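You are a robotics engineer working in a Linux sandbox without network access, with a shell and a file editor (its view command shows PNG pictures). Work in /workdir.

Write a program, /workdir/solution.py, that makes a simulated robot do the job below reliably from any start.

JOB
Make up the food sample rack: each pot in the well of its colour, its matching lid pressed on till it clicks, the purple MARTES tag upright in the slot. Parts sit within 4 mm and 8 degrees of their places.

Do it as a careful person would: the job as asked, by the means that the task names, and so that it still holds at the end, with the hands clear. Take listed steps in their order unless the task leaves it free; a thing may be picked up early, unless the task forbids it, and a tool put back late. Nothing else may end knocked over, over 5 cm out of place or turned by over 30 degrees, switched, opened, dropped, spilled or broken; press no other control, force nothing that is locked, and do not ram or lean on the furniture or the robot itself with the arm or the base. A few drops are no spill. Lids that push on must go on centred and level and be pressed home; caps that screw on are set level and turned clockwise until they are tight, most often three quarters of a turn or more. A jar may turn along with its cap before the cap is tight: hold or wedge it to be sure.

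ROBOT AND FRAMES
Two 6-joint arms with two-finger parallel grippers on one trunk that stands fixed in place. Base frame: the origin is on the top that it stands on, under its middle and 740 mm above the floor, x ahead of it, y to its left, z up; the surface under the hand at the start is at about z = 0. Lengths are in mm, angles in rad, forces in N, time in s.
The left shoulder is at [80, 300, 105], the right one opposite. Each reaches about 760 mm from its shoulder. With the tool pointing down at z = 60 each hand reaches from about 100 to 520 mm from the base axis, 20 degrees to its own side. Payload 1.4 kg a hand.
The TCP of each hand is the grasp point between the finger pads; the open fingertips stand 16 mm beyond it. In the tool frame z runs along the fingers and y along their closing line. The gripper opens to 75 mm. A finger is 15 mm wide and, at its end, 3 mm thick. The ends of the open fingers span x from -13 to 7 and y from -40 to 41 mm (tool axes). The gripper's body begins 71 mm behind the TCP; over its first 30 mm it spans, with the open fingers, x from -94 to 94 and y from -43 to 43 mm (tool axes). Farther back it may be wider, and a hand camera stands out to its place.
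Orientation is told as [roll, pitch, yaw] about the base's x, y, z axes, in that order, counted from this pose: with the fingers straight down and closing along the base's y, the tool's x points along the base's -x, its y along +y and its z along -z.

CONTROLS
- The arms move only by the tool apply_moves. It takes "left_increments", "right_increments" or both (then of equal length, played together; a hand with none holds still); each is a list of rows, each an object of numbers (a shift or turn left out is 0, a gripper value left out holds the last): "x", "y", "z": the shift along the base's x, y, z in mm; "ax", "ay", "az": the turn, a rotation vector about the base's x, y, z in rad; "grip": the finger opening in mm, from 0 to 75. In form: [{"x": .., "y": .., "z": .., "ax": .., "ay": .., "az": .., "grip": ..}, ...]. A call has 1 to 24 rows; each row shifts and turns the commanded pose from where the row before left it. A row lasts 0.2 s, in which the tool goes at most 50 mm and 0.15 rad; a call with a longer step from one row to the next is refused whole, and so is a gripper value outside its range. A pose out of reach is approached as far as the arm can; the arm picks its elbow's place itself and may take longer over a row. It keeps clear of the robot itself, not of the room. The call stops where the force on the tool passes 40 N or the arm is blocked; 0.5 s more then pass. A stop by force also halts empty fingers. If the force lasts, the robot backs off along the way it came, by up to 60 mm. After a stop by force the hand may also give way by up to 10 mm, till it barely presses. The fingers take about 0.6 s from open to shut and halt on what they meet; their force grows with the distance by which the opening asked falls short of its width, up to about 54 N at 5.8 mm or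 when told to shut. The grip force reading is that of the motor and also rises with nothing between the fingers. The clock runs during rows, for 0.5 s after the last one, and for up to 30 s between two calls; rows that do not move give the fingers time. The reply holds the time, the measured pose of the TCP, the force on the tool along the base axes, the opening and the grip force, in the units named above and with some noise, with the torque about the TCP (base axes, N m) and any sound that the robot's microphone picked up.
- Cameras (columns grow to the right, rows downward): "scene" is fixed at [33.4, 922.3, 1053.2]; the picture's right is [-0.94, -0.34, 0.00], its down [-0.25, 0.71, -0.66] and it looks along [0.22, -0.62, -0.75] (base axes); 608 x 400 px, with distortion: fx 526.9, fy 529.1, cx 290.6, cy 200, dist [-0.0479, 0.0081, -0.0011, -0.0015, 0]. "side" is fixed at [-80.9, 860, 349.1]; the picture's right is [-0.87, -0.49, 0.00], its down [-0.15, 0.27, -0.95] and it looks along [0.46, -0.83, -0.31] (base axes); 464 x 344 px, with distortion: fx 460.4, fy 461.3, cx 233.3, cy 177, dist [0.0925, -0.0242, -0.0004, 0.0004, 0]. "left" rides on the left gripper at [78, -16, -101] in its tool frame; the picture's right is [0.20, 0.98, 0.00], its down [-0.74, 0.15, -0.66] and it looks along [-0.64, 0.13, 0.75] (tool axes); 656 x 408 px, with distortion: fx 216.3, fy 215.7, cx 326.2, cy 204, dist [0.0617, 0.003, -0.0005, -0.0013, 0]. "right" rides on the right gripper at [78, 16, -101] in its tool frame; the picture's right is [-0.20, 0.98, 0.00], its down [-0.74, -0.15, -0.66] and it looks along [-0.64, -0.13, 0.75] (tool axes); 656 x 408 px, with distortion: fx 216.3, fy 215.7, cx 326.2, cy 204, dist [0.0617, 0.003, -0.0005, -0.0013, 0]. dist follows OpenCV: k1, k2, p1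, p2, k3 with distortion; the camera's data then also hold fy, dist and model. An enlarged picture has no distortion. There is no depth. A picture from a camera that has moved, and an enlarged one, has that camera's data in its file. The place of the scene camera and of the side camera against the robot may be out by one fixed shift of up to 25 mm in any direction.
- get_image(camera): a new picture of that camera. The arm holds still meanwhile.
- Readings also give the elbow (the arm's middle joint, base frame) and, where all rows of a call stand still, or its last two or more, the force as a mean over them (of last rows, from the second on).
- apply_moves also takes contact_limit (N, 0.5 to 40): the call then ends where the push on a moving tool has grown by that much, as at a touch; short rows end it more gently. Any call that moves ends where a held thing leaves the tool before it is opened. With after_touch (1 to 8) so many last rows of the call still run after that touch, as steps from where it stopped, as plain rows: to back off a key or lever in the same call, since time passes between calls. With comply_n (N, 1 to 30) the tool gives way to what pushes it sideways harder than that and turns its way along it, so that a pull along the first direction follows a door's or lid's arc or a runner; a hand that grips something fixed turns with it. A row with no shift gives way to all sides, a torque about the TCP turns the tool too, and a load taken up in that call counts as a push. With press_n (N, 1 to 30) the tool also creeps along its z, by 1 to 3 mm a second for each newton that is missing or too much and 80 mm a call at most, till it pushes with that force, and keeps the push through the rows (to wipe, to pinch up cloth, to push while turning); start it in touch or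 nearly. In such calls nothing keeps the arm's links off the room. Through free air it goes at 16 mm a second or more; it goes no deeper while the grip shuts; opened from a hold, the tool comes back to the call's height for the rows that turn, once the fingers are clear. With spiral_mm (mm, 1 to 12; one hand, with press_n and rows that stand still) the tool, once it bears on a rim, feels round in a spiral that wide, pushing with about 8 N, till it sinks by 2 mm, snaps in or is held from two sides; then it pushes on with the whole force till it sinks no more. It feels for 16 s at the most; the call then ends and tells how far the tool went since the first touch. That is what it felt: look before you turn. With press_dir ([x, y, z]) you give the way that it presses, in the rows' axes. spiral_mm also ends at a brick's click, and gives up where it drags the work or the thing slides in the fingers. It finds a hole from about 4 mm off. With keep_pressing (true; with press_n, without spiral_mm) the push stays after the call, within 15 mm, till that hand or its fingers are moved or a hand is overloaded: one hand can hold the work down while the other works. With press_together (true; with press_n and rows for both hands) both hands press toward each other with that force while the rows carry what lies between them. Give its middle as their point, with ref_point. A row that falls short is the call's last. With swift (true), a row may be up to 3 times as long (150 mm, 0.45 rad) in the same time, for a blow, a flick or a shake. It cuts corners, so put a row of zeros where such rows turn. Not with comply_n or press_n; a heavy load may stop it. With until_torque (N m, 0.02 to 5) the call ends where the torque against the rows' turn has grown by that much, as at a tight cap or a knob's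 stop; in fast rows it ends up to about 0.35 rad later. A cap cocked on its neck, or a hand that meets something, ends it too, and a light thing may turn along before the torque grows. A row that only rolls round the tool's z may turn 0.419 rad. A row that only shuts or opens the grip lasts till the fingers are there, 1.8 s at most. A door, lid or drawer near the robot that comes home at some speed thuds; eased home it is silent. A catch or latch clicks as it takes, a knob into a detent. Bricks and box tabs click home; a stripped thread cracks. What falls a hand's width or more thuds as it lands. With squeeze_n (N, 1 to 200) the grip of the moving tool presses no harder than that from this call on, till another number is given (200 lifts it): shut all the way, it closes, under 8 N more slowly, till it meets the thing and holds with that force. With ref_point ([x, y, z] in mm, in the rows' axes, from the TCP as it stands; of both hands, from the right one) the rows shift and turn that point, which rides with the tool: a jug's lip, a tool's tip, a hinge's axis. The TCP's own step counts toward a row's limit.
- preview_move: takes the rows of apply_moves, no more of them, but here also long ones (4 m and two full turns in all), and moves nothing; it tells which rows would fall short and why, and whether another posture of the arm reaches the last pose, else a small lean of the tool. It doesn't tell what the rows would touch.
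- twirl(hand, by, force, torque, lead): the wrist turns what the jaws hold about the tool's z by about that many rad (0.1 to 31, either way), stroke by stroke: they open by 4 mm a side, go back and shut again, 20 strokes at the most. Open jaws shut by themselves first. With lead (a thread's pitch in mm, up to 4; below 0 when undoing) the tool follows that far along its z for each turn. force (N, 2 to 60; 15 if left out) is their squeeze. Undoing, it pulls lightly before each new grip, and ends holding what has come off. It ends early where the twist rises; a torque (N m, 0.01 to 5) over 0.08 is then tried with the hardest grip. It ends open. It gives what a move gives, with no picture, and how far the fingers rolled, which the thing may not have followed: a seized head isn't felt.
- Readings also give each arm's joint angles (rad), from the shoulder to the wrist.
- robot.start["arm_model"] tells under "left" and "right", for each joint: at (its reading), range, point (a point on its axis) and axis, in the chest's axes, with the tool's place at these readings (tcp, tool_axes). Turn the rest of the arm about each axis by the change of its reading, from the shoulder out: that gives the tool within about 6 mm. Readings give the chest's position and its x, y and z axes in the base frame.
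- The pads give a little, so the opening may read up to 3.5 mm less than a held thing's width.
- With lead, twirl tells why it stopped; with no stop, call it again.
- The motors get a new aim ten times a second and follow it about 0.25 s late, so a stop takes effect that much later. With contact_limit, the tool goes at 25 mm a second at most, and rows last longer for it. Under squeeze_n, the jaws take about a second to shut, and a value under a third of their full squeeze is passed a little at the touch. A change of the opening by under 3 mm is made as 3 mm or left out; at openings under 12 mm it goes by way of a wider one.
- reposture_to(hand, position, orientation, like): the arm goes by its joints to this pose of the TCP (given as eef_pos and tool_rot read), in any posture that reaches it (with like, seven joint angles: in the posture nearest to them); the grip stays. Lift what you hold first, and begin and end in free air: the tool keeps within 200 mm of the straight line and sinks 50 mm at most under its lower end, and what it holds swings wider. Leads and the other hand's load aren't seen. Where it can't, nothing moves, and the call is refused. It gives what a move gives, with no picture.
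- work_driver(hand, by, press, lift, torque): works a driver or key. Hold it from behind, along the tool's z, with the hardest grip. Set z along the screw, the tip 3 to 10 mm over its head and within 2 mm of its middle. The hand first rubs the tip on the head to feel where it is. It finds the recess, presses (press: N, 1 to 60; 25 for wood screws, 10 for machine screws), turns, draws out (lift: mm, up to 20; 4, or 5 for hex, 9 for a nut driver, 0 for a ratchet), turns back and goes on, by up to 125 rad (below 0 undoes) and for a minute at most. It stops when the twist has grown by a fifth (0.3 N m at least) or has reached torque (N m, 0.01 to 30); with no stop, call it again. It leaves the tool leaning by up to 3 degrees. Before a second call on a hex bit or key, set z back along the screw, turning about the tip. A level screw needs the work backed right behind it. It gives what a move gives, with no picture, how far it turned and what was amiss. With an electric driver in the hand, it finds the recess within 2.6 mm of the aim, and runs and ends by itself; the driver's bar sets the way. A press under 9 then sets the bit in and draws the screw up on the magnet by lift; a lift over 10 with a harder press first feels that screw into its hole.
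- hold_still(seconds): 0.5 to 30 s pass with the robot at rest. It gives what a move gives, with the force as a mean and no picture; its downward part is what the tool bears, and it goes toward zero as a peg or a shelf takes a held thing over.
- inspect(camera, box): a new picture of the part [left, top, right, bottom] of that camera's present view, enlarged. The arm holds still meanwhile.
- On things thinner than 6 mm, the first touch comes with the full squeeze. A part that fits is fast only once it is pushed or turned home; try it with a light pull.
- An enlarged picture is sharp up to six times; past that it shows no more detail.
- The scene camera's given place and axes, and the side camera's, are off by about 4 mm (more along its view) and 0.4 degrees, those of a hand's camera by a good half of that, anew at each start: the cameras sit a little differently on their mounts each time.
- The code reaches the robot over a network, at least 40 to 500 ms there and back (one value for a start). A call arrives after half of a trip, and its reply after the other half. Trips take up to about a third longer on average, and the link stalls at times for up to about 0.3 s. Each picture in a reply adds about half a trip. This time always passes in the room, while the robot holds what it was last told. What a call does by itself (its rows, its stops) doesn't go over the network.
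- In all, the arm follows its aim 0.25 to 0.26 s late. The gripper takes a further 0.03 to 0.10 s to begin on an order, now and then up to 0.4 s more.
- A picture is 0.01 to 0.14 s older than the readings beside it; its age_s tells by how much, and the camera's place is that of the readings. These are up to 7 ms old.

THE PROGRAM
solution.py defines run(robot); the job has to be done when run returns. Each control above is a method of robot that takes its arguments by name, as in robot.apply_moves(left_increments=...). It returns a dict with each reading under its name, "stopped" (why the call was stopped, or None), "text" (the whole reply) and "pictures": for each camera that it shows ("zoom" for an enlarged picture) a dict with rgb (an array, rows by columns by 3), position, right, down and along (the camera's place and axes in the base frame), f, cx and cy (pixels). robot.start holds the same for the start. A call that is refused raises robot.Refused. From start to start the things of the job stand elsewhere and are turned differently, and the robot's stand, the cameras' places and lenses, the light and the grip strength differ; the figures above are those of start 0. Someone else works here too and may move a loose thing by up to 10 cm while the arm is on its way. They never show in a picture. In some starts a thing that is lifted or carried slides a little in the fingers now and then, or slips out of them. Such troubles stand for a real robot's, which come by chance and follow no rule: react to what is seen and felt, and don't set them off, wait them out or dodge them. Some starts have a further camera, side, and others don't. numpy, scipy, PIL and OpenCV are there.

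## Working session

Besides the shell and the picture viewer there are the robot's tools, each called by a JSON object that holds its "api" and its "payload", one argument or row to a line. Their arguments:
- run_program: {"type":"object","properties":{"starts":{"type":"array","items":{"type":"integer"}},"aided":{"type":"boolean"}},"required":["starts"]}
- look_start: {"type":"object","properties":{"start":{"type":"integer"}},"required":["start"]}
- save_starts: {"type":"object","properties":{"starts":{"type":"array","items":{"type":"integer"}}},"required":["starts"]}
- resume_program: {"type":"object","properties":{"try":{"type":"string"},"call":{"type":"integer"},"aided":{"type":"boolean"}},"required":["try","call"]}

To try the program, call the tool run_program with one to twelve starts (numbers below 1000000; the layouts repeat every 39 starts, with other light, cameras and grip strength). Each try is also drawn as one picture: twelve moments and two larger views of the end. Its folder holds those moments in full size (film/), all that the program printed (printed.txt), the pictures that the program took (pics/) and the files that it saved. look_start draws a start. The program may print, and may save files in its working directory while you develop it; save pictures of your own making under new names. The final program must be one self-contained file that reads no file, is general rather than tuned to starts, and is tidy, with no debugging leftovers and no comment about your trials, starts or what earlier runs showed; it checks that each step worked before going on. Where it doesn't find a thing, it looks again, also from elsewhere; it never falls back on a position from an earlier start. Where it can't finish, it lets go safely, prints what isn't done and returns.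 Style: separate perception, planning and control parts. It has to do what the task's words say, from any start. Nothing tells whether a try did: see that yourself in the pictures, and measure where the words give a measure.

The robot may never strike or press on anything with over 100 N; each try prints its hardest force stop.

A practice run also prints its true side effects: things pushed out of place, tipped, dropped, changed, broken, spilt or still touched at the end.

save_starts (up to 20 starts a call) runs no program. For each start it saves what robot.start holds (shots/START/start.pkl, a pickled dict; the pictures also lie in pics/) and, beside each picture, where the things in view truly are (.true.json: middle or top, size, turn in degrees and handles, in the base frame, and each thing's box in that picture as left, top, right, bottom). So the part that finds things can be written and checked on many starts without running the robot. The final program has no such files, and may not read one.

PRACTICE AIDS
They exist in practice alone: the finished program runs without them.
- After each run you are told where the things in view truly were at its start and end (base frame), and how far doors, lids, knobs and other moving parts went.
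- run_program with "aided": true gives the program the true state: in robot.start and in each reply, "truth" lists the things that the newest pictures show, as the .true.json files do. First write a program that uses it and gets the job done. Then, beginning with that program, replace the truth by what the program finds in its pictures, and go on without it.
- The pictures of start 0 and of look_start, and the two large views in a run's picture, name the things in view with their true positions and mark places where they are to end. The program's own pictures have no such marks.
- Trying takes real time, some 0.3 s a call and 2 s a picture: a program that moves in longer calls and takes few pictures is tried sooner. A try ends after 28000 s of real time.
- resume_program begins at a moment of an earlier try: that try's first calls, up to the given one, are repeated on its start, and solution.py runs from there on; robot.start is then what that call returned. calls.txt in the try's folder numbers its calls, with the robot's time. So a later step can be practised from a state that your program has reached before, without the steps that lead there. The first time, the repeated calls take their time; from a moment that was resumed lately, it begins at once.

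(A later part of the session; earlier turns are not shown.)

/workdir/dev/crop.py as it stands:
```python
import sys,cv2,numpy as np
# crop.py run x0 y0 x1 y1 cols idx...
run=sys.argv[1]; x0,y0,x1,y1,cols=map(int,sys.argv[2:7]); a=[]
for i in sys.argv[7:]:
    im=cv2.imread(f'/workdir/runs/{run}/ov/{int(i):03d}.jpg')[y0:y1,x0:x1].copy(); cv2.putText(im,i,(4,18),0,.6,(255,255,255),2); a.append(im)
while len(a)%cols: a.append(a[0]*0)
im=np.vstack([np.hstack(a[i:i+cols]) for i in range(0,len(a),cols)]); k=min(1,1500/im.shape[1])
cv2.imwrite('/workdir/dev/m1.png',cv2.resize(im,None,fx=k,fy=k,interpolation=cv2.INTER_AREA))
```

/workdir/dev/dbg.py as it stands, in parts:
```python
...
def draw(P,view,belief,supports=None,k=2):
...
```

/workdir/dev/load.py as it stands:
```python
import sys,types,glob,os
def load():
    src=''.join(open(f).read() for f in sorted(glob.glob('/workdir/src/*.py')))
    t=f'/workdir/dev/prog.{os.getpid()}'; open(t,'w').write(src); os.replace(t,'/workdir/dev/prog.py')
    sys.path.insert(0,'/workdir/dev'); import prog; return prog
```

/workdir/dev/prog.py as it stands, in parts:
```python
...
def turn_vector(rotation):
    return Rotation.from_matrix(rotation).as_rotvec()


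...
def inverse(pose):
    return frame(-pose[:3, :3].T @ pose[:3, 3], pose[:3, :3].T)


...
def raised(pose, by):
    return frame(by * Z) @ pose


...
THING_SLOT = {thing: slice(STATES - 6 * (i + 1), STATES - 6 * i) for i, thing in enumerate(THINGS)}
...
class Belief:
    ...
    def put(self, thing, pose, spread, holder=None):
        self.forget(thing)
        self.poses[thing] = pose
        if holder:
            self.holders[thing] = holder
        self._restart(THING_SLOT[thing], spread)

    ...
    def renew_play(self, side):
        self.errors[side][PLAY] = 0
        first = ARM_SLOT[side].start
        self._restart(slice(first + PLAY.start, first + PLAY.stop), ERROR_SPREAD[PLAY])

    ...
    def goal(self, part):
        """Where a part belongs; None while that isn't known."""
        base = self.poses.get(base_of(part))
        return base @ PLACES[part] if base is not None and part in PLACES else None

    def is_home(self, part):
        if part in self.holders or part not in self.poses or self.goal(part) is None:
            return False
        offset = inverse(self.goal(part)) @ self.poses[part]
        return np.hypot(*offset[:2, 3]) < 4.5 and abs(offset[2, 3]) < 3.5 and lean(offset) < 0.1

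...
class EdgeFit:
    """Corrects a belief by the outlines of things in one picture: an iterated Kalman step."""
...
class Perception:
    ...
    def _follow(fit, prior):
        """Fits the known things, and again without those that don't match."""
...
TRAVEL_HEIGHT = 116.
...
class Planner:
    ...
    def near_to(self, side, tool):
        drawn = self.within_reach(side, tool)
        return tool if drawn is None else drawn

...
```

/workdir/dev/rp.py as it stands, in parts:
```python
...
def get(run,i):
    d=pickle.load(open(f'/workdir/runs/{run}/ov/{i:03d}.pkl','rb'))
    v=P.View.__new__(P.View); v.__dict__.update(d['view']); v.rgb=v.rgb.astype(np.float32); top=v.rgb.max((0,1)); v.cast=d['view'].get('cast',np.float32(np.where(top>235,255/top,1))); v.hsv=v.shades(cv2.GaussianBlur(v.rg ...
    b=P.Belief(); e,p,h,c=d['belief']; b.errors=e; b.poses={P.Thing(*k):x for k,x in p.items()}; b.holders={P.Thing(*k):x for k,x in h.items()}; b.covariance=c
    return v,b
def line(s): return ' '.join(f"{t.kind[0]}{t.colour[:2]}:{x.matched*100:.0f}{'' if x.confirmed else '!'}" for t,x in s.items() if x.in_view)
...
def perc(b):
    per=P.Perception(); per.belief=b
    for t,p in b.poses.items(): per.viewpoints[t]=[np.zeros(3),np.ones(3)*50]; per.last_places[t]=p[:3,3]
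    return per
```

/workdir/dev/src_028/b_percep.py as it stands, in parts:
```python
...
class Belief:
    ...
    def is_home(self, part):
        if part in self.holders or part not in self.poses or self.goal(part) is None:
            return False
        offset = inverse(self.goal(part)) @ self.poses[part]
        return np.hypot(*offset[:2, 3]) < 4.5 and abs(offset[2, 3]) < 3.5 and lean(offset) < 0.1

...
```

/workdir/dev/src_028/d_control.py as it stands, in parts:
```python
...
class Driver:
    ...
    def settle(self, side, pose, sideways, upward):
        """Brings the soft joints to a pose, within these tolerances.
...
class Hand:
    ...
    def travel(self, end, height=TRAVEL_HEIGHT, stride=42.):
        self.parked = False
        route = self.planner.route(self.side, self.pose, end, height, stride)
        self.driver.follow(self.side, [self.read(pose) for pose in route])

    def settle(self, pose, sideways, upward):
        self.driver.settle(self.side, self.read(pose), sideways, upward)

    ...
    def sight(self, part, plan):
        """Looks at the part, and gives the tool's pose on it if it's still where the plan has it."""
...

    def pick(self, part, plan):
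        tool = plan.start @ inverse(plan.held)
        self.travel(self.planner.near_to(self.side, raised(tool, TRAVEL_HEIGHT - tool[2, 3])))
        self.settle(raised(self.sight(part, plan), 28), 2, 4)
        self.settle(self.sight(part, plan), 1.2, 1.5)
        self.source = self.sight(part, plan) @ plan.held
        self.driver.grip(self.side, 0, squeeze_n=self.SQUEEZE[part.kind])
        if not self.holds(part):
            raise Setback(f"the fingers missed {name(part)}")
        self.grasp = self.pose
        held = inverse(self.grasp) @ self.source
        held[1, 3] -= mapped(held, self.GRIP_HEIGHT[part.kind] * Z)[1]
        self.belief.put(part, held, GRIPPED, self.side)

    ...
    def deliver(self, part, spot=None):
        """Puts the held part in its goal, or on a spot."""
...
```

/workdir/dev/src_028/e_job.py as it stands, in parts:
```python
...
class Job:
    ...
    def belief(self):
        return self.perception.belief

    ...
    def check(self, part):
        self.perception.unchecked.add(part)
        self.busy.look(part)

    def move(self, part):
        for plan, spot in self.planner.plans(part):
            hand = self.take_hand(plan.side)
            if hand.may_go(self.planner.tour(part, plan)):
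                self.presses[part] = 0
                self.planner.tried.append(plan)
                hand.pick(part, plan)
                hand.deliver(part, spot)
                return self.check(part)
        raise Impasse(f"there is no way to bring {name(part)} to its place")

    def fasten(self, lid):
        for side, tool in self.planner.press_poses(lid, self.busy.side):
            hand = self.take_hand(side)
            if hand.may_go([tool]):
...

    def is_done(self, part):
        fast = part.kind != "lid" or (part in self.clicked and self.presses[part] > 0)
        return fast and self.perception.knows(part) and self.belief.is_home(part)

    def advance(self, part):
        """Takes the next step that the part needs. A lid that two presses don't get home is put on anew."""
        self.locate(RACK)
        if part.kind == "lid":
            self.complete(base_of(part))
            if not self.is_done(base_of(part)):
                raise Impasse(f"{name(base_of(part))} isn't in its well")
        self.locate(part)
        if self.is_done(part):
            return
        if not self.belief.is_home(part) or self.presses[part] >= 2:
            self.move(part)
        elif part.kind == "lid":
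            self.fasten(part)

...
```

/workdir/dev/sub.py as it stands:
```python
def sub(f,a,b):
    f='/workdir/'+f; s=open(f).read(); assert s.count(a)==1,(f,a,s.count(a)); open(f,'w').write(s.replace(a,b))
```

```bash
cd /workdir; grep -n "purple tag" runs/028_start150/log.txt; tail -75 runs/028_start150/log.txt | grep -v "^  #" | cut -c1-220
```

```text
404:===== the purple tag
440:===== the purple tag
 v86 r rwh:90 por:87 pgr:91 pye:100 lor:100 lbl:89 lgr:100 lye:100 tpi:100 tte:98  play [ 2 -3 -1  0  4 -3]
rel goal [0.1 0.  0.8] 0.1
===== the purple tag
 v87 r tpu:88 tpi:85 tte:76  play [ -7  12  13   8   2 -11]
 v88 r tpu:100 tpi:88 tte:96  play [-11   7  -3 -22   9  -3]
 v89 r tpu:96 tpi:90 tte:100  play [-11   8  -3 -20   4  -2]
    TRUTH tuesday tag [539.0, -241.0, 34.0] yaw -93.0 tilt 1
    TRUTH tuesday tag [150.0, -46.0, 113.0] yaw -7.0 tilt 1
 v90 r rwh:95 pgr:81 pye:89 lbl:100 lre:95 lgr:100 lye:100 tpu:100  HELD [ 9.6  0.  47.8] [ 2.1 -0.1] play [-6  1 -1 -3  0  0]
    TRUTH tuesday tag [148.0, -47.0, 77.0] yaw -6.0 tilt 1
    TRUTH tuesday tag [149.0, -47.0, 74.0] yaw -6.0 tilt 1
    TRUTH tuesday tag [149.0, -45.0, 77.0] yaw -7.0 tilt 1
 v91 r rwh:95 pgr:75 pye:95 lbl:95 lre:96 lgr:100 lye:97 tpu:74  HELD [ 9.7  0.  47.9] [-0.3  0. ] play [ 7  0 -1  2 -7 -1]
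    TRUTH tuesday tag [149.0, -45.0, 52.0] yaw -7.0 tilt 1
 v92 r rwh:95 pgr:78 pye:95 lbl:95 lre:92 lgr:100 lye:96 tpu:92  play [ 4  0 -1  3 -9 -3]
rel goal [-0.4 -0.2 -0.5] 0.8
===== the orange lid
 v93 r rwh:66 por:83 pbl:91 pre:79 lor:100 lbl:100 lre:94 lgr:100 lye:100 tpu:97 tpi:83 tte:90  play [-3 -2 -3 -8  6  2]
rel goal [-0.2 -0.2  0.1] 0.8
===== the purple tag
 v94 r rwh:89 pbl:100 pgr:81 pye:94 lbl:96 lre:61 lgr:97 lye:100 tpu:88  play [ 0 -4 -2  6  4 -2]
 v95 r rwh:92 pbl:100 pgr:69 pye:94 lbl:96 lre:57 lgr:97 lye:100 tpu:97  play [ 7 -2 -2 10  3 -6]
 v96 r rwh:88 pbl:100 pgr:75 pye:94 lbl:89 lre:75 lgr:97 lye:95 tpu:89  play [17  1  0  6  6 -6]
    TRUTH tuesday tag [151.0, -44.0, 115.0] yaw -6.0 tilt 0
 v97 r rwh:89 pbl:100 pgr:82 pye:94 lor:100 lbl:92 lre:57 lgr:100 lye:100 tpu:100  HELD [-6.  -0.1 42.2] [ 0.6 -0.8] play [ 1  1  2  1  2 -1]
    TRUTH tuesday tag [150.0, -47.0, 79.0] yaw -6.0 tilt 0
 v98 r rwh:93 pbl:100 pgr:75 pye:84 lbl:96 lre:67 lgr:97 lye:100 tpu:94  HELD [-5.6 -0.1 42.3] [-0.5  0.1] play [13 -2 -1  8  6 -7]
    TRUTH tuesday tag [149.0, -47.0, 70.0] yaw -6.0 tilt 0
 v99 r rwh:90 pbl:100 pgr:76 pye:100 lor:100 lbl:89 lre:57 lgr:97 lye:100 tpu:100  HELD [-5.9 -0.1 42.2] [-0.2  0.2] play [11 -2 -2  1  7 -4]
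 v100 r rwh:92 pbl:100 pgr:75 pye:89 lbl:93 lre:60 lgr:97 lye:100 tpu:94  HELD [-5.6 -0.1 42.3] [-0.4  0.2] play [ 5  1 -1  5  3 -8]
    TRUTH tuesday tag [149.0, -45.0, 54.0] yaw -7.0 tilt 1
 v101 r rwh:93 pbl:100 pgr:81 pye:89 lbl:96 lre:66 lgr:97 lye:100 tpu:94  play [15 -2 -3  4 -1 -6]
rel goal [ 0.3  0.1 -0.4] 0.4
The rack is made up.
```

View /workdir/runs/028_start150/film.png

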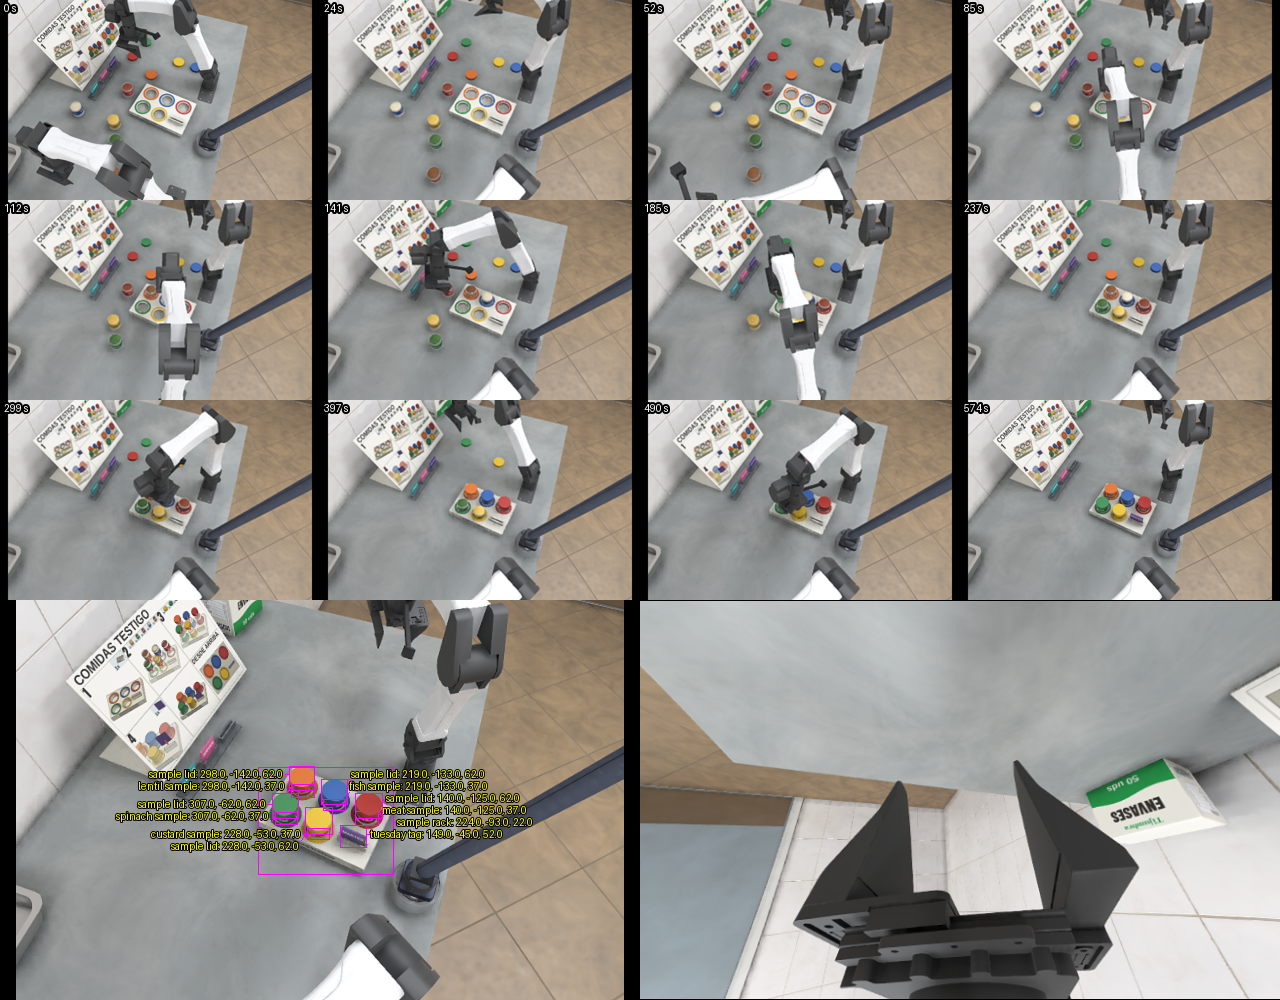

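```bash
cd /workdir/dev; cat t27.py; cat rp.py; python3 t27.py 028_start150 92 95 tag,purple 2>&1 | cut -c1-250; cd ..; python3 dev/crop.py 028_start150 0 0 1312 816 1 93
```

```text
# replay views a..b of a run from the stored belief
from rp import *
run,a,b=sys.argv[1],int(sys.argv[2]),int(sys.argv[3]); t=P.Thing(*sys.argv[4].split(','))
per=perc(get(run,a)[1])
for i in range(a,b+1):
    v=get(run,i)[0]; s=per.observe(v); B=per.belief
    o=P.inverse(B.goal(t))@B.poses[t] if t in B.poses else np.eye(4)*np.nan
    print(i,line(s),'| rel',o[:3,3],round(np.degrees(P.lean(o)),1),B.is_home(t))
import sys,pickle,glob,json,time,os; sys.path.insert(0,'/workdir/dev')
os.environ['OMP_NUM_THREADS']=os.environ['OPENBLAS_NUM_THREADS']='1'
from load import load; P=load(); import numpy as np,cv2,dbg
np.set_printoptions(precision=1,suppress=True,linewidth=200)
def get(run,i):
    d=pickle.load(open(f'/workdir/runs/{run}/ov/{i:03d}.pkl','rb'))
    v=P.View.__new__(P.View); v.__dict__.update(d['view']); v.rgb=v.rgb.astype(np.float32); top=v.rgb.max((0,1)); v.cast=d['view'].get('cast',np.float32(np.where(top>235,255/top,1))); v.hsv=v.shades(cv2.GaussianBlur(v.rgb,(0,0),.7))
    b=P.Belief(); e,p,h,c=d['belief']; b.errors=e; b.poses={P.Thing(*k):x for k,x in p.items()}; b.holders={P.Thing(*k):x for k,x in h.items()}; b.covariance=c
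    return v,b
def line(s): return ' '.join(f"{t.kind[0]}{t.colour[:2]}:{x.matched*100:.0f}{'' if x.confirmed else '!'}" for t,x in s.items() if x.in_view)
def truth(st):
    T=[]
    for f in sorted(glob.glob(f'/workdir/shots/{st%39}/pics/*.true.json')):
        for t in json.load(open(f))['things']:
            if not any(t['centre']==u['centre'] and t['name']==u['name'] for u in T): T.append(t)
    return T
def perc(b):
    per=P.Perception(); per.belief=b
    for t,p in b.poses.items(): per.viewpoints[t]=[np.zeros(3),np.ones(3)*50]; per.last_places[t]=p[:3,3]
    return per
92 rwh:95 pgr:78 pye:90 lbl:95 lre:92 lgr:100 lye:96 tpu:92 | rel [-0.3 -0.2 -0.5] 0.9 True
93 rwh:66 por:83 pbl:91 pre:79 lor:100 lbl:100 lre:94 lgr:100 lye:100 tpu:97 tpi:83 tte:90 | rel [-0.6 -0.2 -3.6] 2.4 False
94 rwh:90 pbl:100 pgr:81 pye:94 lbl:96 lre:61 lgr:97 lye:100 tpu:84 | rel [ 1.1  0.8 -2.8] 2.5 True
95 rwh:93 pbl:100 pgr:69 pye:94 lbl:96 lre:57 lgr:97 lye:100 tpu:94 | rel [ 1.   0.7 -2.7] 2.3 True
```

View /workdir/runs/028_start150/ov/093.jpg

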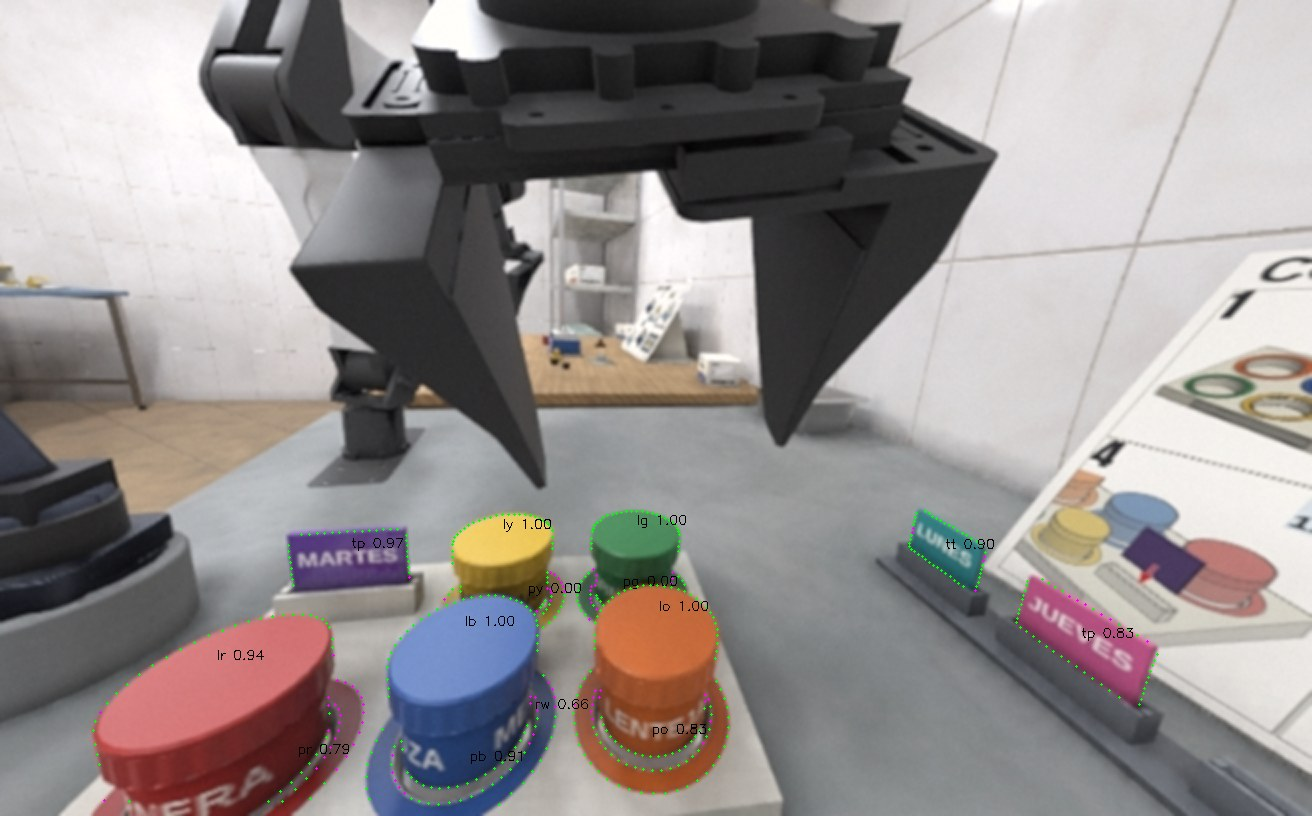

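```bash
cd /workdir/dev; cat > t30.py <<'EOF'
from rp import *
run,i=sys.argv[1],int(sys.argv[2])
v,b=get(run,i); per=perc(b)
def rel(B):
    for t in P.PLACES:
        if t in B.poses and t not in B.holders:
            o=P.inverse(B.goal(t))@B.poses[t]; print('   ',t.kind,t.colour,o[:3,3],np.degrees(P.turn_vector(o[:3,:3]))[:2],np.sqrt(np.diag(B.covariance)[P.THING_SLOT[t]][:3]))
rel(b)
b.renew_play(v.side)
fit=P.EdgeFit(v,b); B,s=per._follow(fit,b); print(line(s)); 
cv2.imwrite('m1.png',dbg.draw(P,v,B,s)[400:816,100:900])
print(B.poses[P.RACK][:3,3],np.degrees(P.turn_vector(B.poses[P.RACK][:3,:3])))
EOF
python3 t30.py 028_start150 93
```

```text
    pot orange [-0.4 -0.2 -0.2] [ 0. -0.] [0.4 0.5 0.1]
    pot blue [-0.4  0.2 -0.1] [ 0.5 -0. ] [0.5 0.5 0.1]
    pot red [-0.4  0.9 -0.4] [ 0.1 -0.4] [0.6 0.6 0.1]
    pot green [-0.3 -1.3 -0.4] [ 0.2 -0. ] [0.4 0.4 0.1]
    pot yellow [-0.3 -1.  -0.3] [-0.4  0.5] [0.3 0.4 0.1]
    lid orange [-0.6 -0.6  0.1] [ 0.3 -0.8] [0.5 0.4 0.1]
    lid blue [-0.2 -0.4  0.2] [0.6 0. ] [0.3 0.4 0.1]
    lid red [-0.3  0.3  0.6] [-0.3  0.2] [0.4 0.3 0.2]
    lid green [ 0.1 -1.   0.2] [ 0.8 -0.5] [0.4 0.4 0.1]
    lid yellow [ 0.1 -0.9  0.8] [-0.3 -0.1] [0.4 0.3 0.2]
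    tag purple [-0.4 -0.2 -0.5] [-1.3 -0.5] [0.5 0.4 0.3]
rwh:65 por:83 pbl:91 lor:100 lbl:100 lre:97 lgr:100 lye:100 tpu:70 tpi:83 tte:90
[213.6 -96.3   0.2] [ -0.2   0.1 172.4]
```

View /workdir/dev/m1.png

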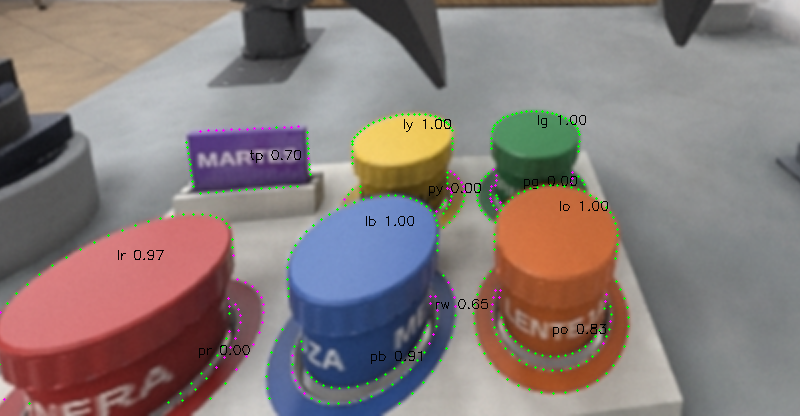

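```bash
cd /workdir/dev; cat > ed.py <<'EOF'
from sub import sub
sub('src/d_control.py','''    def pick(self, part, plan):
        tool = plan.start @ inverse(plan.held)
        self.travel(self.planner.near_to(self.side, raised(tool, TRAVEL_HEIGHT - tool[2, 3])))
        self.settle(raised(self.sight(part, plan), 28), 2, 4)
        self.settle(self.sight(part, plan), 1.2, 1.5)
''','''    def approach(self, part, plan):
        """Brings the open fingers to just over the part, and gives the tool's pose on it."""
        tool = plan.start @ inverse(plan.held)
        self.travel(self.planner.near_to(self.side, raised(tool, TRAVEL_HEIGHT - tool[2, 3])))
        self.settle(raised(self.sight(part, plan), 28), 2, 4)
        return self.sight(part, plan)

    def pick(self, part, plan, tool):
        self.settle(tool, 1.2, 1.5)
''')
sub('src/e_job.py','''                self.presses[part] = 0
                self.planner.tried.append(plan)
                hand.pick(part, plan)
                hand.deliver(part, spot)
                return self.check(part)
''','''                self.planner.tried.append(plan)
                tool = hand.approach(part, plan)
                if self.is_done(part):
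                    return
                self.presses[part] = 0
                hand.pick(part, plan, tool)
                hand.deliver(part, spot)
                return self.check(part)
''')
sub('src/e_job.py','''    def move(self, part):
''','''    def move(self, part):
        """Takes the part to its place or toward it, unless it proves to be there when seen from near by."""
''')
sub('src/b_percep.py','''< 4.5 and abs(offset[2, 3]) < 3.5 and''','''< 4.5 and -6 < offset[2, 3] < 3.5 and''')
EOF
python3 ed.py; cd ..; awk 'length>120' src/*.py; cat dev/drop.py; cat dev/drops.sh
```

```text
# ---- dev only: let each part fall once while it is carried
_DROP=('pot','lid'); _dropped=set(); _rng=np.random.default_rng()
_carry=Hand.carry
def _c(self,part,spot):
    if part.kind in _DROP and part not in _dropped:
        _dropped.add(part); send=self.driver.send
        def s(side,rows,**o):
            self.driver.send=send; k=min(int(_rng.integers(4,9)),len(rows)-2); rows=[dict(r) for r in rows[:k+2]]
            rows[k]['grip']=self.driver.opening(side)+9; send(side,rows); print('DROPPED',name(part),'row',k); raise Setback('dropped for a test')
        self.driver.send=s
    return _carry(self,part,spot)
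Hand.carry=_c
Job.ROUNDS=1
_loc=Job.locate
def _l(self,thing):
    n=_cnt[0]
    try: return _loc(self,thing)
    finally:
        if _cnt[0]>n: print('LOOKS',name(thing),_cnt[0]-n)
Job.locate=_l
#!/bin/bash
for d in $(ls -d /workdir/runs/$1_start* | sort -V); do echo "--- $(basename $d)"; awk '/^DROPPED/{printf "%s%s %s:", nl,substr($3,1,2),$4; nl="; "; next} /^LOOKS/{printf " L%s",$NF} /TRUTH/&&$NF>20{printf " [%s %s %s %s tilt %s]",$2,$4,$5,$6,$NF} /^Setback|^Put off/&&!/for a test/{printf " | %s",substr($0,10,35)} /^Not done|made up|Error/{print "\n"$0}' $d/log.txt | sed -E 's/\.0//g' | cut -c1-700; done
```

```bash
cd /workdir/dev; cat > ed.py <<'EOF'
from sub import sub
sub('src/e_job.py','''                if self.is_done(part):
                    return
                self.presses[part] = 0
''','''                if self.is_placed(part):
                    return
                self.presses[part] = 0
''')
sub('src/e_job.py','''    def is_done(self, part):
''','''    def is_placed(self, part):
        """Whether the part may stay as it is put. A lid that two presses don't get to click is put on anew."""
        return self.belief.is_home(part) and (self.presses[part] < 2 or part in self.clicked)

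    def is_done(self, part):
''')
sub('src/e_job.py','''        """Takes the next step that the part needs. A lid that two presses don't get home is put on anew."""
''','''        """Takes the next step that the part needs."""
''')
sub('src/e_job.py','''        if self.is_done(part):
            return
        if not self.belief.is_home(part) or self.presses[part] >= 2:
            self.move(part)
        elif part.kind == "lid":
            self.fasten(part)
''','''        if not self.is_placed(part):
            self.move(part)
        elif not self.is_done(part):
            self.fasten(part)
''')
EOF
python3 ed.py; cd ..; awk 'length>120' src/*.py; sed -n 58,112p src/e_job.py; dev/mk.sh
```

```text
    def check(self, part):
        self.perception.unchecked.add(part)
        self.busy.look(part)

    def move(self, part):
        """Takes the part to its place or toward it, unless it proves to be there when seen from near by."""
        for plan, spot in self.planner.plans(part):
            hand = self.take_hand(plan.side)
            if hand.may_go(self.planner.tour(part, plan)):
                self.planner.tried.append(plan)
                tool = hand.approach(part, plan)
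                if self.is_placed(part):
                    return
                self.presses[part] = 0
                hand.pick(part, plan, tool)
                hand.deliver(part, spot)
                return self.check(part)
        raise Impasse(f"there is no way to bring {name(part)} to its place")

    def fasten(self, lid):
        for side, tool in self.planner.press_poses(lid, self.busy.side):
            hand = self.take_hand(side)
            if hand.may_go([tool]):
                hand.press(lid, tool, lid in self.clicked)
                self.presses[lid] += 1
                return self.check(lid)
        raise Impasse(f"there is no way to press {name(lid)}")

    def is_placed(self, part):
        """Whether the part may stay as it is put. A lid that two presses don't get to click is put on anew."""
        return self.belief.is_home(part) and (self.presses[part] < 2 or part in self.clicked)

    def is_done(self, part):
        fast = part.kind != "lid" or (part in self.clicked and self.presses[part] > 0)
        return fast and self.perception.knows(part) and self.belief.is_home(part)

    def advance(self, part):
        """Takes the next step that the part needs."""
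        self.locate(RACK)
        if part.kind == "lid":
            self.complete(base_of(part))
            if not self.is_done(base_of(part)):
                raise Impasse(f"{name(base_of(part))} isn't in its well")
        self.locate(part)
        if not self.is_placed(part):
            self.move(part)
        elif not self.is_done(part):
            self.fasten(part)

    def recover(self, part):
        """Frees the hand after a setback."""
        hand = self.busy
        if part in self.belief.holders and hand.holds(part):
            with contextlib.suppress(Setback):
                hand.put_back(part)
```

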